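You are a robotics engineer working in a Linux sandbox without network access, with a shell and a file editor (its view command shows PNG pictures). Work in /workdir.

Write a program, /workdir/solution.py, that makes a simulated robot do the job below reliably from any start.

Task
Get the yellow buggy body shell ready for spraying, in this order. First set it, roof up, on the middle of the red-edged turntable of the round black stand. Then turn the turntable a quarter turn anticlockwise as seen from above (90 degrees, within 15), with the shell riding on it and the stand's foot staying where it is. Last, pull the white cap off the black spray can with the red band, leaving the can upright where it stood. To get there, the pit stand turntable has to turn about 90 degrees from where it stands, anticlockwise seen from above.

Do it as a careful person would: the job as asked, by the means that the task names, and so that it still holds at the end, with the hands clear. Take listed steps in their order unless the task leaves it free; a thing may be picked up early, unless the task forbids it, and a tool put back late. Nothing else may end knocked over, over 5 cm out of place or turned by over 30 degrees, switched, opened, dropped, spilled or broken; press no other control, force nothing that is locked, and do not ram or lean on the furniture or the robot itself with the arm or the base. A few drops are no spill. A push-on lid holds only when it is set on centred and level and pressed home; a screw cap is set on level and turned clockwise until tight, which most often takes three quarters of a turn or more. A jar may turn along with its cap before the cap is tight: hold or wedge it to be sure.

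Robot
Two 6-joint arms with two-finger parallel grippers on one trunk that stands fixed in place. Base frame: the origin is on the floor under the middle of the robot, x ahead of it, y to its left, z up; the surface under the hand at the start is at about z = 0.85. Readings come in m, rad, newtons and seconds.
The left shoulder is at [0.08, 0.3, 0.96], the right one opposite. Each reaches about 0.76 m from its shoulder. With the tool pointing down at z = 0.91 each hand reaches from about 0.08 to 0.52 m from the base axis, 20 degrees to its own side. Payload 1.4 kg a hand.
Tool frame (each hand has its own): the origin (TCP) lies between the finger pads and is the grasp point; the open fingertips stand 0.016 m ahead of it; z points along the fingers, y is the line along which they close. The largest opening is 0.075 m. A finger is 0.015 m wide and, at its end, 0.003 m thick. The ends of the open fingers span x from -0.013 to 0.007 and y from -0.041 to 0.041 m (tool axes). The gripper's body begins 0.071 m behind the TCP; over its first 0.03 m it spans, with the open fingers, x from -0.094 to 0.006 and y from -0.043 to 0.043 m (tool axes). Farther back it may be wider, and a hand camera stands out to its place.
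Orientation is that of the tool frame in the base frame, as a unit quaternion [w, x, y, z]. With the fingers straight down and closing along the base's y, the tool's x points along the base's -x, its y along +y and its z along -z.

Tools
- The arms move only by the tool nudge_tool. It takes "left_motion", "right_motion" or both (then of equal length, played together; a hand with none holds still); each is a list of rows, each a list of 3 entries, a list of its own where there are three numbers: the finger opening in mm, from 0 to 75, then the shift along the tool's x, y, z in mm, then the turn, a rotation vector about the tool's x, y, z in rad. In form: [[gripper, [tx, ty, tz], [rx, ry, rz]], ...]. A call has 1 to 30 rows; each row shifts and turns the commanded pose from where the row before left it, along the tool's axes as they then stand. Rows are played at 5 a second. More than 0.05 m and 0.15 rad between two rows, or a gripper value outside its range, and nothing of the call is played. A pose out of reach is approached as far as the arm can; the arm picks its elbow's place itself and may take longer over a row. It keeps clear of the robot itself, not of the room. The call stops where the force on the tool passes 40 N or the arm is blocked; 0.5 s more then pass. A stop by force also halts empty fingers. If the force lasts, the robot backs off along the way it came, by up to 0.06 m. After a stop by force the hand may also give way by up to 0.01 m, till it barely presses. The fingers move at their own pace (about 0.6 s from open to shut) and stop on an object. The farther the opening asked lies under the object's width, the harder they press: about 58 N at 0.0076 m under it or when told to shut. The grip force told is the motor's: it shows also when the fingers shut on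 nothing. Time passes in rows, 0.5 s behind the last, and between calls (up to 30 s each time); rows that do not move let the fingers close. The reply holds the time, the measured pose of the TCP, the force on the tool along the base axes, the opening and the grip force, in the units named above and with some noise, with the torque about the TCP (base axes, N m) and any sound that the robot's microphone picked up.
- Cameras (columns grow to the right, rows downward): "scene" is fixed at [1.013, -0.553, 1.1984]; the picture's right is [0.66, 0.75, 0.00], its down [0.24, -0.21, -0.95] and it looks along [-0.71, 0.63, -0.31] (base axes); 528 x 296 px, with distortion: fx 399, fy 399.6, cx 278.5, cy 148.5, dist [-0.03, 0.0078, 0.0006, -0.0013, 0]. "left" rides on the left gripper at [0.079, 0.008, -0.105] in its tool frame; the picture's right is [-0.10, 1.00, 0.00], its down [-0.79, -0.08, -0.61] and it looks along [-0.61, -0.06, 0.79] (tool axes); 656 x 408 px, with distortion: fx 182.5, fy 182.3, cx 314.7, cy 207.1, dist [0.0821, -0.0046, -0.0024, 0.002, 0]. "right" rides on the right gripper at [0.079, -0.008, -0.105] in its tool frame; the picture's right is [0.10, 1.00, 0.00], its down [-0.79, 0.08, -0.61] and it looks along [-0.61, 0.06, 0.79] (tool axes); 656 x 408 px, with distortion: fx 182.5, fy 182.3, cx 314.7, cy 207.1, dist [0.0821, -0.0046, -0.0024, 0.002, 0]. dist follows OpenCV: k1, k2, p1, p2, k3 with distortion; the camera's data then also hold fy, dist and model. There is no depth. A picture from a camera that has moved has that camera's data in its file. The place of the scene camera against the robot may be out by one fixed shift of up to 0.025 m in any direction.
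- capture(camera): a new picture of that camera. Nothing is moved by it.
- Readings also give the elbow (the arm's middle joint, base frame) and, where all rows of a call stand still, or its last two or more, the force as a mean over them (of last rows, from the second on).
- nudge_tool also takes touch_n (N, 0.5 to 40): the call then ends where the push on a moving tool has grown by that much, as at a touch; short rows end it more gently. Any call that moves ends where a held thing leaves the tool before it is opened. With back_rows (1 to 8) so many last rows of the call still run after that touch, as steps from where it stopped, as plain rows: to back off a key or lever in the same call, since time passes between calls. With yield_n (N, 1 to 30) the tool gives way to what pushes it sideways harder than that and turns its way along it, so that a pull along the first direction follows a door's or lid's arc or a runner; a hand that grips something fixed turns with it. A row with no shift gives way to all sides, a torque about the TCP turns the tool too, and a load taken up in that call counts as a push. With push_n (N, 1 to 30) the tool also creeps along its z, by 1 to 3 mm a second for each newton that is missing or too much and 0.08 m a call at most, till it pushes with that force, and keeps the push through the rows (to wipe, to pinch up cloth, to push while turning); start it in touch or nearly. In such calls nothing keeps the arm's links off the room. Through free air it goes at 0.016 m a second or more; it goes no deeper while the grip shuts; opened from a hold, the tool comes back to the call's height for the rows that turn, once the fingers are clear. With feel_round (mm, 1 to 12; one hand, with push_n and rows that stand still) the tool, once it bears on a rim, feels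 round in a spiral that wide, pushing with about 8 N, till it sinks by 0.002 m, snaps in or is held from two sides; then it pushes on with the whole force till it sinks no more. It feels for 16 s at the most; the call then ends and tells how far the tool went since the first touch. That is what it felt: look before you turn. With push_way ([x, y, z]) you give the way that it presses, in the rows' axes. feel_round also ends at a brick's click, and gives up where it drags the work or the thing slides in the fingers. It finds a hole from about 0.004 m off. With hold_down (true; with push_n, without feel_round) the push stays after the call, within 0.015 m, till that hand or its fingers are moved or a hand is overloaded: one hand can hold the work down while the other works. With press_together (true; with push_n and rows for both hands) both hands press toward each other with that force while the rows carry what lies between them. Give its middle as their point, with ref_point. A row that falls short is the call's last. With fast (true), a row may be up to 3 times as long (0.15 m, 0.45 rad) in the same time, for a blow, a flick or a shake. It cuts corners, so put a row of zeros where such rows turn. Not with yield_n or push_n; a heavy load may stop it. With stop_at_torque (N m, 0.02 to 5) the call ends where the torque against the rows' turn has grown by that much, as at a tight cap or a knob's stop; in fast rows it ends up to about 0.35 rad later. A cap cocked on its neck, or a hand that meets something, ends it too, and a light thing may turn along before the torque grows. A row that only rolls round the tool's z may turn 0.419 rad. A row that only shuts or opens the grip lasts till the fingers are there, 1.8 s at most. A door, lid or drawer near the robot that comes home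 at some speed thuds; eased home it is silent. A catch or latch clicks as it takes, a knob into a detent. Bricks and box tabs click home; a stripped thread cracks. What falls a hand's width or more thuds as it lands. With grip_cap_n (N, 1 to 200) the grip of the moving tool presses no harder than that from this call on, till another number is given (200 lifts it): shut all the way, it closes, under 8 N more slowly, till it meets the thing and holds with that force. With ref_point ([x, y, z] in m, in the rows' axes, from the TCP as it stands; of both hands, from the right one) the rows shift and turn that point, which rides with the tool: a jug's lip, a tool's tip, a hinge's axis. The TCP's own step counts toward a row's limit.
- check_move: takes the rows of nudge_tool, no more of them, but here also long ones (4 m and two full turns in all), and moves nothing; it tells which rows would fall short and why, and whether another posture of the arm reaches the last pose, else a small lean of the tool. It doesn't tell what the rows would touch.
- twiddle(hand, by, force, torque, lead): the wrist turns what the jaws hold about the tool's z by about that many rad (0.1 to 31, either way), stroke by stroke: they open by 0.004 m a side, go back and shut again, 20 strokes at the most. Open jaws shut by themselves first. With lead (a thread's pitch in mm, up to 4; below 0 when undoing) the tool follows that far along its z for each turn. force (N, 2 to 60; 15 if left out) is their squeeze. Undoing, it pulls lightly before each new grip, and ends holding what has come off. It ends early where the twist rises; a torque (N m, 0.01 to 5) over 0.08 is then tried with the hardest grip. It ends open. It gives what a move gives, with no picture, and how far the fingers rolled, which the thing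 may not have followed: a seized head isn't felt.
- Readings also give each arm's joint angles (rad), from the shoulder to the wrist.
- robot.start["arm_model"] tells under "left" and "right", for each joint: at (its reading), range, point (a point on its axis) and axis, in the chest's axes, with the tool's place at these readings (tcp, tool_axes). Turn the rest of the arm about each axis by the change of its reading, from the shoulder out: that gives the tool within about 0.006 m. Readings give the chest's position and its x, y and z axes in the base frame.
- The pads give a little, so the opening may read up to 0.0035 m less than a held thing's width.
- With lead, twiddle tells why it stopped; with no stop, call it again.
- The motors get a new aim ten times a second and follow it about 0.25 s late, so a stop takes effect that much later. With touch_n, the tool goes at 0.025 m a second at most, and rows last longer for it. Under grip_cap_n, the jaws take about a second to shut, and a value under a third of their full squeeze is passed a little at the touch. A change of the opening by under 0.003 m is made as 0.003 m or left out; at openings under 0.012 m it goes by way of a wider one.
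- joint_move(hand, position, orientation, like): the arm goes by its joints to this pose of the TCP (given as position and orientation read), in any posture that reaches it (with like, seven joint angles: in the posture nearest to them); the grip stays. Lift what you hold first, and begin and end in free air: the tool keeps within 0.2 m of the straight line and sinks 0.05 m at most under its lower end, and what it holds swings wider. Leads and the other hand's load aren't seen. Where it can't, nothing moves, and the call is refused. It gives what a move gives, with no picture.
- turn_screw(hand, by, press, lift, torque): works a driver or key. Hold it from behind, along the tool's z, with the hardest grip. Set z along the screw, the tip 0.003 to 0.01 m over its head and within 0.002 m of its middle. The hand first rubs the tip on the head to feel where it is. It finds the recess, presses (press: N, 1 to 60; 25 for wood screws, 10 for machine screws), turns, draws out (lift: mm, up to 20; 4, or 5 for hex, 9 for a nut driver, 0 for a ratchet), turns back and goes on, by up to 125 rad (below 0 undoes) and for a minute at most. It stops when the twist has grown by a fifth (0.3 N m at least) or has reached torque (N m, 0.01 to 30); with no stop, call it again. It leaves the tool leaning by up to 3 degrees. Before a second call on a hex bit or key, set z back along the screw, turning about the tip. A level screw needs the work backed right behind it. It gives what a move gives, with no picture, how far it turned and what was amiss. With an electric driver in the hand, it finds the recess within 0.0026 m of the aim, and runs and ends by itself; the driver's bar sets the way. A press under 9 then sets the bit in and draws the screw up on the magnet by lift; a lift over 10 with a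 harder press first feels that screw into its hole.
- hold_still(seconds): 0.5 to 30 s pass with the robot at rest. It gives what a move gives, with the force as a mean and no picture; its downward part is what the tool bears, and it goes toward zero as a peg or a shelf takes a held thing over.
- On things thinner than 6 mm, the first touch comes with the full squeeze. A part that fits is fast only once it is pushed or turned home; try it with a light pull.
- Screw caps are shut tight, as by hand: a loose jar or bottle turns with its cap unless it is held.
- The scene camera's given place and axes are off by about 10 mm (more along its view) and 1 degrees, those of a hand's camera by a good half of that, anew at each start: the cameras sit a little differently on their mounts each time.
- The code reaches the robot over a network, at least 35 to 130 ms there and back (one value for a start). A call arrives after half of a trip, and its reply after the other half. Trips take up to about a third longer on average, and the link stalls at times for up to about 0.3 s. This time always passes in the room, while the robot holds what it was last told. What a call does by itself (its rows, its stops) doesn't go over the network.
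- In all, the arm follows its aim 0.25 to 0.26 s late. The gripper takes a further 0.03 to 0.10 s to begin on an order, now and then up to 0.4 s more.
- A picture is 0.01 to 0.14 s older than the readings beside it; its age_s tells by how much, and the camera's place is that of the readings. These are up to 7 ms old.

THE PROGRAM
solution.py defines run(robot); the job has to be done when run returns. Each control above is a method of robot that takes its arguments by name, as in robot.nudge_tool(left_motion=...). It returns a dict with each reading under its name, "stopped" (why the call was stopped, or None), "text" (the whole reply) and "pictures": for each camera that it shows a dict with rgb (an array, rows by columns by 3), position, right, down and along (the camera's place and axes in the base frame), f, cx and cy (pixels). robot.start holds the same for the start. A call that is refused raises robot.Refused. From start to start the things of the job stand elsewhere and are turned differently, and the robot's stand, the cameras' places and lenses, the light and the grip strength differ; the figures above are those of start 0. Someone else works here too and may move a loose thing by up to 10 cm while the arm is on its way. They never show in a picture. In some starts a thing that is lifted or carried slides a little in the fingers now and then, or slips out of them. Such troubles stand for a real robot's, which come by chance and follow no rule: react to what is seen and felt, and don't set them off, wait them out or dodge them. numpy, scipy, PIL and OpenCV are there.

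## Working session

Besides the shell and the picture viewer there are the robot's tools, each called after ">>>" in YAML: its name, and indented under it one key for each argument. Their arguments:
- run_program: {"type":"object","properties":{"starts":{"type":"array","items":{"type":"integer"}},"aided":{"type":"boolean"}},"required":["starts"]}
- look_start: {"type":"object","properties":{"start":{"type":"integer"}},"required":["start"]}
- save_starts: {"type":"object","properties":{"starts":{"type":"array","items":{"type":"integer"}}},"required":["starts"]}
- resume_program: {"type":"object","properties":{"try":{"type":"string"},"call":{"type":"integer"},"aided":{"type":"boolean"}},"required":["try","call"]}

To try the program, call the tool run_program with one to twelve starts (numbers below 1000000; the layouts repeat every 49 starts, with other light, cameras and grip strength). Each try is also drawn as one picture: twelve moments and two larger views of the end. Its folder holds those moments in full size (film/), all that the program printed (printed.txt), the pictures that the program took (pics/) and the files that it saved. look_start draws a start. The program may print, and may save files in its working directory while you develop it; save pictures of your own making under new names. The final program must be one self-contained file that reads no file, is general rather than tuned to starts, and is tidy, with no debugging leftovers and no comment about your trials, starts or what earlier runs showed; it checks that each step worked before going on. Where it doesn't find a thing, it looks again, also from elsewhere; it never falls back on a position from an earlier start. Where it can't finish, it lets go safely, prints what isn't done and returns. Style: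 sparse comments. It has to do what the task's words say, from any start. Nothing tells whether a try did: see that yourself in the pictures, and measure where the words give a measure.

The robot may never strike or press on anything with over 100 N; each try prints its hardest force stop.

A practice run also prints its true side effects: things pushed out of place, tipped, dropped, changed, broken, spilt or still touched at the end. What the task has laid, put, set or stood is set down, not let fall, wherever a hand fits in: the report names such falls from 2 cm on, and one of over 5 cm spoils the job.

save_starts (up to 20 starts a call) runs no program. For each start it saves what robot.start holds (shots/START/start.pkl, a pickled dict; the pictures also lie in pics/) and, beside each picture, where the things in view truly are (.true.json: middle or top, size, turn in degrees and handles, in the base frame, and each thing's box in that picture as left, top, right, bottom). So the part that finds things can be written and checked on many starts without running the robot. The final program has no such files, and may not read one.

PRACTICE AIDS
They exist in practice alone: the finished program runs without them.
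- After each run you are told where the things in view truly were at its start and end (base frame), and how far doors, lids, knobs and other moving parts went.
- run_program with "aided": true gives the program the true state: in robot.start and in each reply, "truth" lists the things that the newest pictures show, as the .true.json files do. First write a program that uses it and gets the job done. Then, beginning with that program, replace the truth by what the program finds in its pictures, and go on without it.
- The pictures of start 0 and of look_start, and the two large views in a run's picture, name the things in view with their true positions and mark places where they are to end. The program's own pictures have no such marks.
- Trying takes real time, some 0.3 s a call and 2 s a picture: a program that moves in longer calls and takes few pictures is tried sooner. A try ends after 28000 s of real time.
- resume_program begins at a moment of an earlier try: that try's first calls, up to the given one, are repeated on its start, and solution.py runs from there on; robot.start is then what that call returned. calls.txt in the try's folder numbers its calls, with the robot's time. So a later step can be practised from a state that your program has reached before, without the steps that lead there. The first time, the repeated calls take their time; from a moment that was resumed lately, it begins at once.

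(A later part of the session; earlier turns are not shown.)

>>> run_program:
  starts: [3036,3037,3038,3039,3040,3041,3042,3043,3044,3045,3046,3047]

```text
start 3036: the program ran to its end; ended at 259 s after 146 calls; force stops 0; side effects: none; picture: runs/082_start3036/film.png
truly, at the start (base frame, m): buggy body shell middle [0.524, -0.35, 0.872], turned 165.0 degrees; pit stand top top [0.57, -0.1, 0.902], turned -90.0 degrees; pit stand turntable middle [0.57, -0.1, 0.897], turned to -0.0 degrees (shut 0.0, open 360.0); red spray paint can middle [0.516, 0.113, 0.939], turned -50.0 degrees; lid middle [0.516, 0.113, 1.023], turned -50.0 degrees; kitchen scale tare button middle [0.704, 0.135, 0.869], slid to -0.0 (shut 0.0, open 0.002); kitchen scale middle [0.79, 0.19, 0.859], turned -90.0 degrees; pit stand middle [0.57, -0.1, 0.871], turned -90.0 degrees; pliers middle [0.688, -0.042, 0.858], turned -84.0 degrees; ribbed front wheel middle [0.74, -0.55, 0.877], turned 0.0 degrees
truly, at the end (base frame, m): buggy body shell middle [0.561, -0.092, 0.924], turned -130.0 degrees; pit stand top top [0.57, -0.1, 0.902], turned 1.0 degrees; pit stand turntable middle [0.57, -0.1, 0.897], turned to 91.2 degrees (shut 0.0, open 360.0); red spray paint can middle [0.516, 0.113, 0.939], turned -50.0 degrees; lid middle [0.484, -0.211, 0.876], turned -100.0 degrees; pit stand middle [0.57, -0.1, 0.871], turned -90.0 degrees
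truly, parts that move: pit stand turntable turns from 0 (shut) to 360 (open) degrees: -0 at the start, -1.1 to 91.2 on the way, 91.2 at the end; kitchen scale tare button slides from 0 (shut) to 2 (open) mm: -0 at the start, -0 to -0 on the way, -0 at the end; servo tester switch slides from 0 (shut) to 8 (open) mm: 0 at the start, 0 to 0 on the way, 0 at the end; servo tester knob turns from -70 (shut) to 70 (open) degrees: -0 at the start, -0 to -0 on the way, -0 at the end; front suspension arm turns from -2 (shut) to 11 (open) degrees: -0.1 at the start, -0.1 to -0.1 on the way, -0.1 at the end; tie rod slides from -7 (shut) to 7 (open) mm: -0 at the start, -0 to -0 on the way, -0 at the end; front suspension arm turns from -2 (shut) to 11 (open) degrees: -0.1 at the start, -0.1 to -0.1 on the way, -0.1 at the end; front suspension arm turns from -2 (shut) to 11 (open) degrees: -0.1 at the start, -0.1 to -0.1 on the way, -0.1 at the end
Trying again: the shell is no longer where it was seen

start 3037: the program ran to its end; ended at 385 s after 201 calls; force stops 0; side effects: none; picture: runs/082_start3037/film.png
truly, at the start (base frame, m): buggy body shell middle [0.596, -0.289, 0.872], turned 175.0 degrees; pit stand top top [0.57, -0.05, 0.902], turned -90.0 degrees; pit stand turntable middle [0.57, -0.05, 0.897], turned to -0.0 degrees (shut 0.0, open 360.0); red spray paint can middle [0.502, 0.197, 0.939], turned -58.0 degrees; lid middle [0.502, 0.197, 1.023], turned -58.0 degrees; pit stand middle [0.57, -0.05, 0.871], turned -90.0 degrees; kitchen scale tare button middle [0.704, 0.185, 0.869], slid to -0.0 (shut 0.0, open 0.002); ribbed front wheel middle [0.738, -0.352, 0.877], turned -3.0 degrees; front suspension arm middle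 [0.738, -0.463, 0.875], turned to -0.1 degrees (shut -2.0, open 11.0); steering bellcrank middle [0.764, -0.414, 0.872], turned to -0.0 degrees (shut -25.0, open 25.0); steering bellcrank middle [0.765, -0.434, 0.872], turned to -0.0 degrees (shut -25.0, open 25.0); steering knuckle middle [0.74, -0.49, 0.877], turned to -0.0 degrees (shut -25.0, open 25.0); tie rod middle [0.755, -0.468, 0.877], slid to -0.0 (shut -0.007, open 0.007); servo tester switch middle [0.772, -0.161, 0.868], slid to 0.0 (shut 0.0, open 0.008); ribbed front wheel middle [0.74, -0.5, 0.877], turned 0.0 degrees; kitchen scale middle [0.79, 0.24, 0.859], turned -90.0 degrees
truly, at the end (base frame, m): buggy body shell middle [0.561, -0.045, 0.924], turned -129.0 degrees; pit stand top top [0.57, -0.05, 0.902], turned 0.0 degrees; pit stand turntable middle [0.57, -0.05, 0.897], turned to 90.3 degrees (shut 0.0, open 360.0); red spray paint can middle [0.503, 0.197, 0.939], turned -58.0 degrees; lid middle [0.484, -0.173, 0.876], turned -120.0 degrees
truly, parts that move: pit stand turntable turns from 0 (shut) to 360 (open) degrees: -0 at the start, -1.1 to 90.3 on the way, 90.3 at the end; kitchen scale tare button slides from 0 (shut) to 2 (open) mm: -0 at the start, -0 to -0 on the way, -0 at the end; front suspension arm turns from -2 (shut) to 11 (open) degrees: -0.1 at the start, -0.1 to -0.1 on the way, -0.1 at the end; steering bellcrank turns from -25 (shut) to 25 (open) degrees: -0 at the start, -0 to -0 on the way, -0 at the end; steering bellcrank turns from -25 (shut) to 25 (open) degrees: -0 at the start, -0 to -0 on the way, -0 at the end; steering knuckle turns from -25 (shut) to 25 (open) degrees: -0 at the start, -0 to -0 on the way, -0 at the end; tie rod slides from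 -7 (shut) to 7 (open) mm: -0 at the start, -0 to -0 on the way, -0 at the end; servo tester switch slides from 0 (shut) to 8 (open) mm: 0 at the start, 0 to 0 on the way, 0 at the end
Trying again: a move was stopped: stopped in row 15 (right hand): the held thing left the tool; the commanded pose is now the measured one
Trying again: a move was stopped: stopped in row 10 (right hand): the held thing left the tool; the commanded pose is now the measured one

start 3038: the program ran to its end; ended at 233 s after 138 calls; force stops 0; side effects: none; picture: runs/082_start3038/film.png
truly, at the start (base frame, m): buggy body shell middle [0.542, -0.24, 0.872], turned -157.0 degrees; pit stand top top [0.52, -0.05, 0.902], turned -90.0 degrees; pit stand turntable middle [0.52, -0.05, 0.897], turned to -0.0 degrees (shut 0.0, open 360.0); red spray paint can middle [0.548, 0.181, 0.939], turned -96.0 degrees; lid middle [0.548, 0.181, 1.023], turned -96.0 degrees; pit stand middle [0.52, -0.05, 0.871], turned -90.0 degrees; kitchen scale tare button middle [0.654, 0.185, 0.869], slid to -0.0 (shut 0.0, open 0.002); ribbed front wheel middle [0.688, -0.352, 0.877], turned -3.0 degrees; steering knuckle middle [0.688, -0.358, 0.877], turned to -0.0 degrees (shut -25.0, open 25.0); front suspension arm middle [0.686, -0.386, 0.875], turned to -0.1 degrees (shut -2.0, open 11.0); tie rod middle [0.702, -0.381, 0.877], slid to -0.0 (shut -0.007, open 0.007); front suspension arm middle [0.688, -0.463, 0.875], turned to -0.1 degrees (shut -2.0, open 11.0); kitchen scale middle [0.74, 0.24, 0.859], turned -90.0 degrees; steering knuckle middle [0.69, -0.49, 0.877], turned to -0.0 degrees (shut -25.0, open 25.0); servo tester switch middle [0.722, -0.161, 0.868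], slid to 0.0 (shut 0.0, open 0.008); ribbed front wheel middle [0.69, -0.5, 0.877], turned 0.0 degrees
truly, at the end (base frame, m): buggy body shell middle [0.527, -0.054, 0.924], turned 47.0 degrees; pit stand top top [0.52, -0.05, 0.902], turned -3.0 degrees; pit stand turntable middle [0.52, -0.05, 0.897], turned to 86.9 degrees (shut 0.0, open 360.0); red spray paint can middle [0.549, 0.181, 0.939], turned -95.0 degrees; lid middle [0.424, 0.109, 0.876], turned -136.0 degrees; ribbed front wheel middle [0.688, -0.352, 0.877], turned -3.0 degrees; steering knuckle middle [0.688, -0.358, 0.877], turned to -0.0 degrees (shut -25.0, open 25.0); front suspension arm middle [0.686, -0.386, 0.875], turned to -0.1 degrees (shut -2.0, open 11.0); kitchen scale tare button middle [0.654, 0.185, 0.869], slid to -0.0 (shut 0.0, open 0.002); pit stand middle [0.52, -0.05, 0.871], turned -90.0 degrees; tie rod middle [0.702, -0.381, 0.877], slid to -0.0 (shut -0.007, open 0.007); front suspension arm middle [0.688, -0.463, 0.875], turned to -0.1 degrees (shut -2.0, open 11.0)
truly, parts that move: pit stand turntable turns from 0 (shut) to 360 (open) degrees: -0 at the start, -0 to 86.9 on the way, 86.9 at the end; kitchen scale tare button slides from 0 (shut) to 2 (open) mm: -0 at the start, -0 to -0 on the way, -0 at the end; steering knuckle turns from -25 (shut) to 25 (open) degrees: -0 at the start, -0 to -0 on the way, -0 at the end; front suspension arm turns from -2 (shut) to 11 (open) degrees: -0.1 at the start, -0.1 to -0.1 on the way, -0.1 at the end; tie rod slides from -7 (shut) to 7 (open) mm: -0 at the start, -0 to -0 on the way, -0 at the end; front suspension arm turns from -2 (shut) to 11 (open) degrees: -0.1 at the start, -0.1 to -0.1 on the way, -0.1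 at the end; steering knuckle turns from -25 (shut) to 25 (open) degrees: -0 at the start, -0 to -0 on the way, -0 at the end; servo tester switch slides from 0 (shut) to 8 (open) mm: 0 at the start, 0 to 0 on the way, 0 at the end

start 3039: the program ran to its end; ended at 225 s after 138 calls; force stops 0; side effects: none; picture: runs/082_start3039/film.png
truly, at the start (base frame, m): buggy body shell middle [0.635, -0.245, 0.872], turned -134.0 degrees; pit stand top top [0.62, -0.05, 0.902], turned -90.0 degrees; pit stand turntable middle [0.62, -0.05, 0.897], turned to -0.0 degrees (shut 0.0, open 360.0); red spray paint can middle [0.589, 0.192, 0.939], turned -26.0 degrees; lid middle [0.589, 0.192, 1.023], turned -26.0 degrees; pit stand middle [0.62, -0.05, 0.871], turned -90.0 degrees; kitchen scale tare button middle [0.754, 0.185, 0.869], slid to -0.0 (shut 0.0, open 0.002); ribbed front wheel middle [0.788, -0.352, 0.877], turned -3.0 degrees; steering knuckle middle [0.788, -0.358, 0.877], turned to -0.0 degrees (shut -25.0, open 25.0); front suspension arm middle [0.786, -0.386, 0.875], turned to -0.1 degrees (shut -2.0, open 11.0); tie rod middle [0.802, -0.381, 0.877], slid to -0.0 (shut -0.007, open 0.007); front suspension arm middle [0.788, -0.463, 0.875], turned to -0.1 degrees (shut -2.0, open 11.0); steering knuckle middle [0.79, -0.49, 0.877], turned to -0.0 degrees (shut -25.0, open 25.0); pliers middle [0.738, 0.008, 0.858], turned -84.0 degrees; ribbed front wheel middle [0.79, -0.5, 0.877], turned 0.0 degrees; servo tester switch middle [0.822, -0.161, 0.868], slid to 0.0 (shut 0.0, open 0.008)
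truly, at the end (base frame, m): buggy body shell middle [0.628, -0.055, 0.924], turned 50.0 degrees; pit stand top top [0.62, -0.05, 0.902], turned 0.0 degrees; pit stand turntable middle [0.62, -0.05, 0.897], turned to 89.7 degrees (shut 0.0, open 360.0); red spray paint can middle [0.589, 0.192, 0.939], turned -25.0 degrees; lid middle [0.499, 0.073, 0.876], turned -66.0 degrees
truly, parts that move: pit stand turntable turns from 0 (shut) to 360 (open) degrees: -0 at the start, -0.5 to 89.7 on the way, 89.7 at the end; kitchen scale tare button slides from 0 (shut) to 2 (open) mm: -0 at the start, -0 to -0 on the way, -0 at the end; steering knuckle turns from -25 (shut) to 25 (open) degrees: -0 at the start, -0 to -0 on the way, -0 at the end; front suspension arm turns from -2 (shut) to 11 (open) degrees: -0.1 at the start, -0.1 to -0.1 on the way, -0.1 at the end; tie rod slides from -7 (shut) to 7 (open) mm: -0 at the start, -0 to -0 on the way, -0 at the end; front suspension arm turns from -2 (shut) to 11 (open) degrees: -0.1 at the start, -0.1 to -0.1 on the way, -0.1 at the end; steering knuckle turns from -25 (shut) to 25 (open) degrees: -0 at the start, -0 to -0 on the way, -0 at the end; servo tester switch slides from 0 (shut) to 8 (open) mm: 0 at the start, 0 to 0 on the way, 0 at the end

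start 3040: the program ran to its end; ended at 226 s after 128 calls; force stops 0; side effects: none; picture: runs/082_start3040/film.png
truly, at the start (base frame, m): buggy body shell middle [0.538, -0.158, 0.872], turned -94.0 degrees; pit stand top top [0.52, 0.0, 0.902], turned -90.0 degrees; pit stand turntable middle [0.52, 0.0, 0.897], turned to -0.0 degrees (shut 0.0, open 360.0); red spray paint can middle [0.468, 0.209, 0.939], turned -73.0 degrees; lid middle [0.468, 0.209, 1.023], turned -73.0 degrees; ribbed front wheel middle [0.688, -0.302, 0.877], turned -3.0 degrees; front suspension arm middle [0.686, -0.336, 0.875], turned to -0.1 degrees (shut -2.0, open 11.0); front suspension arm middle [0.688, -0.413, 0.875], turned to -0.1 degrees (shut -2.0, open 11.0); steering rack middle [0.702, -0.374, 0.87], slid to -0.0 (shut -0.007, open 0.007); steering bellcrank middle [0.714, -0.364, 0.872], turned to -0.0 degrees (shut -25.0, open 25.0); pit stand middle [0.52, 0.0, 0.871], turned -90.0 degrees; steering bellcrank middle [0.715, -0.384, 0.872], turned to -0.0 degrees (shut -25.0, open 25.0); ribbed front wheel middle [0.69, -0.45, 0.877], turned 0.0 degrees; tie rod middle [0.705, -0.418, 0.877], slid to -0.0 (shut -0.007, open 0.007); drag link middle [0.728, -0.392, 0.879], slid to -0.0 (shut -0.006, open 0.006); servo horn middle [0.739, -0.385, 0.873], turned to -0.0 degrees (shut -30.0, open 30.0)
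truly, at the end (base frame, m): buggy body shell middle [0.529, -0.009, 0.924], turned 47.0 degrees; pit stand top top [0.52, 0.0, 0.902], turned -1.0 degrees; pit stand turntable middle [0.52, 0.0, 0.897], turned to 88.6 degrees (shut 0.0, open 360.0); red spray paint can middle [0.468, 0.209, 0.939], turned -73.0 degrees; lid middle [0.434, -0.115, 0.876], turned -119.0 degrees; kitchen scale tare button middle [0.654, 0.235, 0.869], slid to -0.0 (shut 0.0, open 0.002); front suspension arm middle [0.686, -0.336, 0.875], turned to -0.1 degrees (shut -2.0, open 11.0); ribbed front wheel middle [0.688, -0.302, 0.877], turned -3.0 degrees; front suspension arm middle [0.688, -0.413, 0.875], turned to -0.1 degrees (shut -2.0, open 11.0); ribbed front wheel middle [0.69, -0.45, 0.877], turned 0.0 degrees
truly, parts that move: pit stand turntable turns from 0 (shut) to 360 (open) degrees: -0 at the start, -0.8 to 88.6 on the way, 88.6 at the end; front suspension arm turns from -2 (shut) to 11 (open) degrees: -0.1 at the start, -0.1 to -0.1 on the way, -0.1 at the end; front suspension arm turns from -2 (shut) to 11 (open) degrees: -0.1 at the start, -0.1 to -0.1 on the way, -0.1 at the end; steering rack slides from -7 (shut) to 7 (open) mm: -0 at the start, -0 to -0 on the way, -0 at the end; steering bellcrank turns from -25 (shut) to 25 (open) degrees: -0 at the start, -0 to -0 on the way, -0 at the end; steering bellcrank turns from -25 (shut) to 25 (open) degrees: -0 at the start, -0 to -0 on the way, -0 at the end; tie rod slides from -7 (shut) to 7 (open) mm: -0 at the start, -0 to -0 on the way, -0 at the end; drag link slides from -6 (shut) to 6 (open) mm: -0 at the start, -0 to -0 on the way, -0 at the end

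start 3041: the program ran to its end; ended at 255 s after 143 calls; force stops 0; side effects: none; picture: runs/082_start3041/film.png
truly, at the start (base frame, m): buggy body shell middle [0.669, -0.139, 0.872], turned -89.0 degrees; pit stand top top [0.62, 0.0, 0.902], turned -90.0 degrees; pit stand turntable middle [0.62, 0.0, 0.897], turned to -0.0 degrees (shut 0.0, open 360.0); red spray paint can middle [0.554, 0.221, 0.939], turned 75.0 degrees; lid middle [0.554, 0.221, 1.023], turned 75.0 degrees; kitchen scale tare button middle [0.754, 0.235, 0.869], slid to -0.0 (shut 0.0, open 0.002); pit stand middle [0.62, 0.0, 0.871], turned -90.0 degrees; ribbed front wheel middle [0.788, -0.302, 0.877], turned -3.0 degrees; wheel nut middle [0.788, -0.293, 0.878], turned -3.0 degrees; pliers middle [0.738, 0.058, 0.858], turned -84.0 degrees; front suspension arm middle [0.788, -0.413, 0.875], turned to -0.1 degrees (shut -2.0, open 11.0); ribbed front wheel middle [0.79, -0.45, 0.877], turned 0.0 degrees; steering bellcrank middle [0.814, -0.364, 0.872], turned to -0.0 degrees (shut -25.0, open 25.0); tie rod middle [0.805, -0.418, 0.877], slid to -0.0 (shut -0.007, open 0.007); steering bellcrank middle [0.815, -0.384, 0.872], turned to -0.0 degrees (shut -25.0, open 25.0); drag link middle [0.828, -0.392, 0.879], slid to -0.0 (shut -0.006, open 0.006)
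truly, at the end (base frame, m): buggy body shell middle [0.627, -0.01, 0.924], turned 53.0 degrees; pit stand top top [0.62, 0.0, 0.902], turned 2.0 degrees; pit stand turntable middle [0.62, 0.0, 0.897], turned to 91.9 degrees (shut 0.0, open 360.0); red spray paint can middle [0.554, 0.221, 0.939], turned 75.0 degrees; lid middle [0.534, -0.116, 0.876], turned 33.0 degrees
truly, parts that move: pit stand turntable turns from 0 (shut) to 360 (open) degrees: -0 at the start, -1.3 to 91.9 on the way, 91.9 at the end; kitchen scale tare button slides from 0 (shut) to 2 (open) mm: -0 at the start, -0 to -0 on the way, -0 at the end; front suspension arm turns from -2 (shut) to 11 (open) degrees: -0.1 at the start, -0.1 to -0.1 on the way, -0.1 at the end; steering bellcrank turns from -25 (shut) to 25 (open) degrees: -0 at the start, -0 to -0 on the way, -0 at the end; tie rod slides from -7 (shut) to 7 (open) mm: -0 at the start, -0 to -0 on the way, -0 at the end; steering bellcrank turns from -25 (shut) to 25 (open) degrees: -0 at the start, -0 to -0 on the way, -0 at the end; drag link slides from -6 (shut) to 6 (open) mm: -0 at the start, -0 to -0 on the way, -0 at the end; servo horn turns from -30 (shut) to 30 (open) degrees: -0 at the start, -0 to -0 on the way, -0 at the end

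start 3042: the program ran to its end; ended at 233 s after 136 calls; force stops 0; side effects: none; picture: runs/082_start3042/film.png
truly, at the start (base frame, m): buggy body shell middle [0.627, -0.279, 0.872], turned -90.0 degrees; pit stand top top [0.57, -0.05, 0.902], turned -90.0 degrees; pit stand turntable middle [0.57, -0.05, 0.897], turned to -0.0 degrees (shut 0.0, open 360.0); red spray paint can middle [0.511, 0.163, 0.939], turned -139.0 degrees; lid middle [0.511, 0.163, 1.023], turned -139.0 degrees; pit stand middle [0.57, -0.05, 0.871], turned -90.0 degrees; kitchen scale tare button middle [0.704, 0.185, 0.869], slid to -0.0 (shut 0.0, open 0.002); ribbed front wheel middle [0.738, -0.352, 0.877], turned -3.0 degrees; steering knuckle middle [0.738, -0.358, 0.877], turned to -0.0 degrees (shut -25.0, open 25.0); front suspension arm middle [0.736, -0.386, 0.875], turned to -0.1 degrees (shut -2.0, open 11.0); tie rod middle [0.752, -0.381, 0.877], slid to -0.0 (shut -0.007, open 0.007); front suspension arm middle [0.738, -0.463, 0.875], turned to -0.1 degrees (shut -2.0, open 11.0); steering knuckle middle [0.74, -0.49, 0.877], turned to -0.0 degrees (shut -25.0, open 25.0); tie rod middle [0.755, -0.468, 0.877], slid to -0.0 (shut -0.007, open 0.007); ribbed front wheel middle [0.74, -0.5, 0.877], turned 0.0 degrees; kitchen scale middle [0.79, 0.24, 0.859], turned -90.0 degrees
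truly, at the end (base frame, m): buggy body shell middle [0.577, -0.055, 0.924], turned 51.0 degrees; pit stand top top [0.57, -0.05, 0.902], turned 1.0 degrees; pit stand turntable middle [0.57, -0.05, 0.897], turned to 91.1 degrees (shut 0.0, open 360.0); red spray paint can middle [0.512, 0.163, 0.939], turned -139.0 degrees; lid middle [0.482, -0.176, 0.876], turned 172.0 degrees
truly, parts that move: pit stand turntable turns from 0 (shut) to 360 (open) degrees: -0 at the start, -0 to 91.1 on the way, 91.1 at the end; kitchen scale tare button slides from 0 (shut) to 2 (open) mm: -0 at the start, -0 to -0 on the way, -0 at the end; steering knuckle turns from -25 (shut) to 25 (open) degrees: -0 at the start, -0 to -0 on the way, -0 at the end; front suspension arm turns from -2 (shut) to 11 (open) degrees: -0.1 at the start, -0.1 to -0.1 on the way, -0.1 at the end; tie rod slides from -7 (shut) to 7 (open) mm: -0 at the start, -0 to -0 on the way, -0 at the end; front suspension arm turns from -2 (shut) to 11 (open) degrees: -0.1 at the start, -0.1 to -0.1 on the way, -0.1 at the end; steering knuckle turns from -25 (shut) to 25 (open) degrees: -0 at the start, -0 to -0 on the way, -0 at the end; servo tester switch slides from 0 (shut) to 8 (open) mm: 0 at the start, 0 to 0 on the way, 0 at the end

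start 3043: the program ran to its end; ended at 227 s after 132 calls; force stops 0; side effects: none; picture: runs/082_start3043/film.png
truly, at the start (base frame, m): buggy body shell middle [0.58, -0.271, 0.872], turned -82.0 degrees; pit stand top top [0.57, -0.05, 0.902], turned -90.0 degrees; pit stand turntable middle [0.57, -0.05, 0.897], turned to -0.0 degrees (shut 0.0, open 360.0); red spray paint can middle [0.465, 0.091, 0.939], turned -118.0 degrees; lid middle [0.465, 0.091, 1.023], turned -118.0 degrees; pit stand middle [0.57, -0.05, 0.871], turned -90.0 degrees; kitchen scale tare button middle [0.704, 0.185, 0.869], slid to -0.0 (shut 0.0, open 0.002); ribbed front wheel middle [0.738, -0.352, 0.877], turned -3.0 degrees; front suspension arm middle [0.736, -0.386, 0.875], turned to -0.1 degrees (shut -2.0, open 11.0); ribbed front wheel middle [0.74, -0.5, 0.877], turned 0.0 degrees; kitchen scale middle [0.79, 0.24, 0.859], turned -90.0 degrees; pliers middle [0.688, 0.008, 0.858], turned -84.0 degrees; servo tester switch middle [0.772, -0.161, 0.868], slid to 0.0 (shut 0.0, open 0.008); servo tester knob middle [0.789, -0.165, 0.872], turned to -0.0 degrees (shut -70.0, open 70.0); servo tester middle [0.79, -0.165, 0.86], turned -90.0 degrees
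truly, at the end (base frame, m): buggy body shell middle [0.577, -0.056, 0.924], turned 50.0 degrees; pit stand top top [0.57, -0.05, 0.902], turned 1.0 degrees; pit stand turntable middle [0.57, -0.05, 0.897], turned to 91.2 degrees (shut 0.0, open 360.0); red spray paint can middle [0.465, 0.091, 0.939], turned -118.0 degrees; lid middle [0.484, -0.174, 0.876], turned -166.0 degrees
truly, parts that move: pit stand turntable turns from 0 (shut) to 360 (open) degrees: -0 at the start, -0 to 91.2 on the way, 91.2 at the end; kitchen scale tare button slides from 0 (shut) to 2 (open) mm: -0 at the start, -0 to -0 on the way, -0 at the end; front suspension arm turns from -2 (shut) to 11 (open) degrees: -0.1 at the start, -0.1 to -0.1 on the way, -0.1 at the end; servo tester switch slides from 0 (shut) to 8 (open) mm: 0 at the start, 0 to 0 on the way, 0 at the end; servo tester knob turns from -70 (shut) to 70 (open) degrees: -0 at the start, -0 to -0 on the way, -0 at the end; front suspension arm turns from -2 (shut) to 11 (open) degrees: -0.1 at the start, -0.1 to -0.1 on the way, -0.1 at the end; front suspension arm turns from -2 (shut) to 11 (open) degrees: -0.1 at the start, -0.1 to -0.1 on the way, -0.1 at the end; steering knuckle turns from -25 (shut) to 25 (open) degrees: -0 at the start, -0 to -0 on the way, -0 at the end

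start 3044: the program ran to its end; ended at 381 s after 206 calls; force stops 0; side effects: none; picture: runs/082_start3044/film.png
truly, at the start (base frame, m): buggy body shell middle [0.503, -0.426, 0.872], turned 125.0 degrees; pit stand top top [0.57, -0.1, 0.902], turned -90.0 degrees; pit stand turntable middle [0.57, -0.1, 0.897], turned to -0.0 degrees (shut 0.0, open 360.0); red spray paint can middle [0.426, 0.104, 0.939], turned 176.0 degrees; lid middle [0.426, 0.104, 1.023], turned 176.0 degrees; kitchen scale middle [0.79, 0.19, 0.859], turned -90.0 degrees; pit stand middle [0.57, -0.1, 0.871], turned -90.0 degrees; pliers middle [0.688, -0.042, 0.858], turned -84.0 degrees
truly, at the end (base frame, m): buggy body shell middle [0.563, -0.095, 0.924], turned -128.0 degrees; pit stand top top [0.57, -0.1, 0.902], turned 2.0 degrees; pit stand turntable middle [0.57, -0.1, 0.897], turned to 91.7 degrees (shut 0.0, open 360.0); red spray paint can middle [0.426, 0.104, 0.939], turned 176.0 degrees; lid middle [0.49, -0.228, 0.876], turned 109.0 degrees; pit stand middle [0.57, -0.1, 0.871], turned -90.0 degrees
truly, parts that move: pit stand turntable turns from 0 (shut) to 360 (open) degrees: -0 at the start, -0.1 to 91.7 on the way, 91.7 at the end; kitchen scale tare button slides from 0 (shut) to 2 (open) mm: -0 at the start, -0 to -0 on the way, -0 at the end; servo tester knob turns from -70 (shut) to 70 (open) degrees: -0 at the start, -0 to -0 on the way, -0 at the end; front suspension arm turns from -2 (shut) to 11 (open) degrees: -0.1 at the start, -0.1 to -0.1 on the way, -0.1 at the end; servo tester switch slides from 0 (shut) to 8 (open) mm: 0 at the start, 0 to 0 on the way, 0 at the end; front suspension arm turns from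 -2 (shut) to 11 (open) degrees: -0.1 at the start, -0.1 to -0.1 on the way, -0.1 at the end; front suspension arm turns from -2 (shut) to 11 (open) degrees: -0.1 at the start, -0.1 to -0.1 on the way, -0.1 at the end; battery strap turns from 0 (shut) to 115 (open) degrees: -0 at the start, -0 to -0 on the way, -0 at the end
Trying again: a move was stopped: stopped in row 17 (right hand): the held thing left the tool; the commanded pose is now the measured one
Trying again: a move was stopped: stopped in row 6 (right hand): the held thing left the tool; the commanded pose is now the measured one
Trying again: the can could not be measured

start 3045: the program ran to its end; ended at 350 s after 204 calls; force stops 0; side effects: none; picture: runs/082_start3045/film.png
truly, at the start (base frame, m): buggy body shell middle [0.521, -0.271, 0.872], turned -114.0 degrees; pit stand top top [0.57, -0.05, 0.902], turned -90.0 degrees; pit stand turntable middle [0.57, -0.05, 0.897], turned to -0.0 degrees (shut 0.0, open 360.0); red spray paint can middle [0.605, 0.251, 0.939], turned -31.0 degrees; lid middle [0.605, 0.251, 1.023], turned -31.0 degrees; kitchen scale tare button middle [0.704, 0.185, 0.869], slid to -0.0 (shut 0.0, open 0.002); pit stand middle [0.57, -0.05, 0.871], turned -90.0 degrees; kitchen scale middle [0.79, 0.24, 0.859], turned -90.0 degrees; pliers middle [0.688, 0.008, 0.858], turned -84.0 degrees; ribbed front wheel middle [0.74, -0.5, 0.877], turned 0.0 degrees; front suspension arm middle [0.738, -0.463, 0.875], turned to -0.1 degrees (shut -2.0, open 11.0); front suspension arm middle [0.736, -0.386, 0.875], turned to -0.1 degrees (shut -2.0, open 11.0); steering rack middle [0.752, -0.424, 0.87], slid to -0.0 (shut -0.007,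 open 0.007); ribbed front wheel middle [0.738, -0.352, 0.877], turned -3.0 degrees; steering bellcrank middle [0.765, -0.434, 0.872], turned to -0.0 degrees (shut -25.0, open 25.0); steering bellcrank middle [0.764, -0.414, 0.872], turned to -0.0 degrees (shut -25.0, open 25.0)
truly, at the end (base frame, m): buggy body shell middle [0.577, -0.057, 0.924], turned 56.0 degrees; pit stand top top [0.57, -0.05, 0.902], turned 4.0 degrees; pit stand turntable middle [0.57, -0.05, 0.897], turned to 94.1 degrees (shut 0.0, open 360.0); red spray paint can middle [0.606, 0.247, 0.939], turned -31.0 degrees; lid middle [0.487, -0.173, 0.876], turned -86.0 degrees
truly, parts that move: pit stand turntable turns from 0 (shut) to 360 (open) degrees: -0 at the start, -1.6 to 94.1 on the way, 94.1 at the end; kitchen scale tare button slides from 0 (shut) to 2 (open) mm: -0 at the start, -0 to -0 on the way, -0 at the end; front suspension arm turns from -2 (shut) to 11 (open) degrees: -0.1 at the start, -0.1 to -0.1 on the way, -0.1 at the end; front suspension arm turns from -2 (shut) to 11 (open) degrees: -0.1 at the start, -0.1 to -0.1 on the way, -0.1 at the end; steering rack slides from -7 (shut) to 7 (open) mm: -0 at the start, -0 to -0 on the way, -0 at the end; steering bellcrank turns from -25 (shut) to 25 (open) degrees: -0 at the start, -0 to -0 on the way, -0 at the end; steering bellcrank turns from -25 (shut) to 25 (open) degrees: -0 at the start, -0 to -0 on the way, -0 at the end; servo tester switch slides from 0 (shut) to 8 (open) mm: 0 at the start, 0 to 0 on the way, 0 at the end
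Trying again: the shell slides in the fingers

start 3046: the program ran to its end; ended at 315 s after 179 calls; force stops 0; side effects: none; picture: runs/082_start3046/film.png
truly, at the start (base frame, m): buggy body shell middle [0.631, -0.327, 0.872], turned -7.0 degrees; pit stand top top [0.62, -0.05, 0.902], turned -90.0 degrees; pit stand turntable middle [0.62, -0.05, 0.897], turned to -0.0 degrees (shut 0.0, open 360.0); red spray paint can middle [0.603, 0.161, 0.939], turned 123.0 degrees; lid middle [0.603, 0.161, 1.023], turned 123.0 degrees; pit stand middle [0.62, -0.05, 0.871], turned -90.0 degrees; kitchen scale tare button middle [0.754, 0.185, 0.869], slid to -0.0 (shut 0.0, open 0.002); ribbed front wheel middle [0.788, -0.352, 0.877], turned -3.0 degrees; front suspension arm middle [0.786, -0.386, 0.875], turned to -0.1 degrees (shut -2.0, open 11.0); tie rod middle [0.802, -0.381, 0.877], slid to -0.0 (shut -0.007, open 0.007); front suspension arm middle [0.788, -0.463, 0.875], turned to -0.1 degrees (shut -2.0, open 11.0); steering rack middle [0.802, -0.424, 0.87], slid to -0.0 (shut -0.007, open 0.007); steering knuckle middle [0.79, -0.49, 0.877], turned to -0.0 degrees (shut -25.0, open 25.0); pliers middle [0.738, 0.008, 0.858], turned -84.0 degrees; ribbed front wheel middle [0.79, -0.5, 0.877], turned 0.0 degrees; servo tester switch middle [0.822, -0.161, 0.868], slid to 0.0 (shut 0.0, open 0.008)
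truly, at the end (base frame, m): buggy body shell middle [0.634, -0.057, 0.924], turned 51.0 degrees; pit stand top top [0.62, -0.05, 0.902], turned 2.0 degrees; pit stand turntable middle [0.62, -0.05, 0.897], turned to 91.5 degrees (shut 0.0, open 360.0); red spray paint can middle [0.604, 0.161, 0.939], turned 123.0 degrees; lid middle [0.498, 0.058, 0.876], turned 95.0 degrees
truly, parts that move: pit stand turntable turns from 0 (shut) to 360 (open) degrees: -0 at the start, -0.8 to 91.5 on the way, 91.5 at the end; kitchen scale tare button slides from 0 (shut) to 2 (open) mm: -0 at the start, -0 to -0 on the way, -0 at the end; front suspension arm turns from -2 (shut) to 11 (open) degrees: -0.1 at the start, -0.1 to -0.1 on the way, -0.1 at the end; tie rod slides from -7 (shut) to 7 (open) mm: -0 at the start, -0 to -0 on the way, -0 at the end; front suspension arm turns from -2 (shut) to 11 (open) degrees: -0.1 at the start, -0.1 to -0.1 on the way, -0.1 at the end; steering rack slides from -7 (shut) to 7 (open) mm: -0 at the start, -0 to -0 on the way, -0 at the end; steering knuckle turns from -25 (shut) to 25 (open) degrees: -0 at the start, -0 to -0 on the way, -0 at the end; servo tester switch slides from 0 (shut) to 8 (open) mm: 0 at the start, 0 to 0 on the way, 0 at the end
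Trying again: a move was stopped: stopped in row 9 (right hand): the held thing left the tool; the commanded pose is now the measured one

start 3047: the program ran to its end; ended at 244 s after 143 calls; force stops 0; side effects: none; picture: runs/082_start3047/film.png
truly, at the start (base frame, m): buggy body shell middle [0.542, -0.242, 0.872], turned -170.0 degrees; pit stand top top [0.52, -0.05, 0.902], turned -90.0 degrees; pit stand turntable middle [0.52, -0.05, 0.897], turned to -0.0 degrees (shut 0.0, open 360.0); red spray paint can middle [0.437, 0.255, 0.939], turned -29.0 degrees; lid middle [0.437, 0.255, 1.023], turned -29.0 degrees; kitchen scale tare button middle [0.654, 0.185, 0.869], slid to -0.0 (shut 0.0, open 0.002); kitchen scale middle [0.74, 0.24, 0.859], turned -90.0 degrees; pit stand middle [0.52, -0.05, 0.871], turned -90.0 degrees; ribbed front wheel middle [0.688, -0.352, 0.877], turned -3.0 degrees; steering knuckle middle [0.688, -0.358, 0.877], turned to -0.0 degrees (shut -25.0, open 25.0); front suspension arm middle [0.686, -0.386, 0.875], turned to -0.1 degrees (shut -2.0, open 11.0); pliers middle [0.638, 0.008, 0.858], turned -84.0 degrees; tie rod middle [0.702, -0.381, 0.877], slid to -0.0 (shut -0.007, open 0.007); front suspension arm middle [0.688, -0.463, 0.875], turned to -0.1 degrees (shut -2.0, open 11.0); steering knuckle middle [0.69, -0.49, 0.877], turned to -0.0 degrees (shut -25.0, open 25.0); tie rod middle [0.705, -0.468, 0.877], slid to -0.0 (shut -0.007, open 0.007)
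truly, at the end (base frame, m): buggy body shell middle [0.528, -0.055, 0.924], turned 48.0 degrees; pit stand top top [0.52, -0.05, 0.902], turned 0.0 degrees; pit stand turntable middle [0.52, -0.05, 0.897], turned to 89.9 degrees (shut 0.0, open 360.0); red spray paint can middle [0.437, 0.256, 0.939], turned -28.0 degrees; lid middle [0.43, 0.112, 0.876], turned -90.0 degrees; ribbed front wheel middle [0.688, -0.352, 0.877], turned -3.0 degrees; steering knuckle middle [0.688, -0.358, 0.877], turned to -0.0 degrees (shut -25.0, open 25.0); front suspension arm middle [0.686, -0.386, 0.875], turned to -0.1 degrees (shut -2.0, open 11.0); pit stand middle [0.52, -0.05, 0.871], turned -90.0 degrees; kitchen scale tare button middle [0.654, 0.185, 0.869], slid to -0.0 (shut 0.0, open 0.002); tie rod middle [0.702, -0.381, 0.877], slid to -0.0 (shut -0.007, open 0.007); front suspension arm middle [0.688, -0.463, 0.875], turned to -0.1 degrees (shut -2.0, open 11.0)
truly, parts that move: pit stand turntable turns from 0 (shut) to 360 (open) degrees: -0 at the start, -0 to 89.9 on the way, 89.9 at the end; kitchen scale tare button slides from 0 (shut) to 2 (open) mm: -0 at the start, -0 to -0 on the way, -0 at the end; steering knuckle turns from -25 (shut) to 25 (open) degrees: -0 at the start, -0 to -0 on the way, -0 at the end; front suspension arm turns from -2 (shut) to 11 (open) degrees: -0.1 at the start, -0.1 to -0.1 on the way, -0.1 at the end; tie rod slides from -7 (shut) to 7 (open) mm: -0 at the start, -0 to -0 on the way, -0 at the end; front suspension arm turns from -2 (shut) to 11 (open) degrees: -0.1 at the start, -0.1 to -0.1 on the way, -0.1 at the end; steering knuckle turns from -25 (shut) to 25 (open) degrees: -0 at the start, -0 to -0 on the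 way, -0 at the end; drag link slides from -6 (shut) to 6 (open) mm: -0 at the start, -0 to -0 on the way, -0 at the end
```

```bash
cd /workdir && grep -n "BALANCE\|WELL_SET\|STILL_SET" solution.py; cmp solution.py final_v3.py && echo same
```

```text
1352:GRIP_PLACE, DRAG_PLACE, BALANCE, CARRY_HEIGHT, SKIM_HEIGHT = -0.012, -0.018, 0.009, 0.022, 0.017
1387:        S = P @ lying([0, 0, a], PAD_Z) @ frame(p=[BALANCE, 0, 0])
1569:WELL_SET, STILL_SET = 0.0048, 0.011  # how far the shell may lie from its place, when set down and later on
1654:                borne = S is not None and (z == TABLE or from_plate(apply(inv(P) @ S, [-BALANCE, 0, -0.005])) < 0.005)
1687:        guesses = [lying([*T[:2, 3], turn], TABLE) for T in [P] + [S @ frame(p=[-BALANCE, 0, 0])] * int(riding)]
1807:        centred = self.on_stand() and across(S @ frame(p=[-BALANCE, 0, 0]), P) < within
1810:    def set_shell(self, within=WELL_SET):
1968:            if not self.is_set(STILL_SET):
1969:                self.set_shell(WELL_SET if self.next_turn() else STILL_SET)
2206:        if not self.is_set(STILL_SET + 0.001) or abs(self.turned() - QUARTER) > np.radians(13):
same
```

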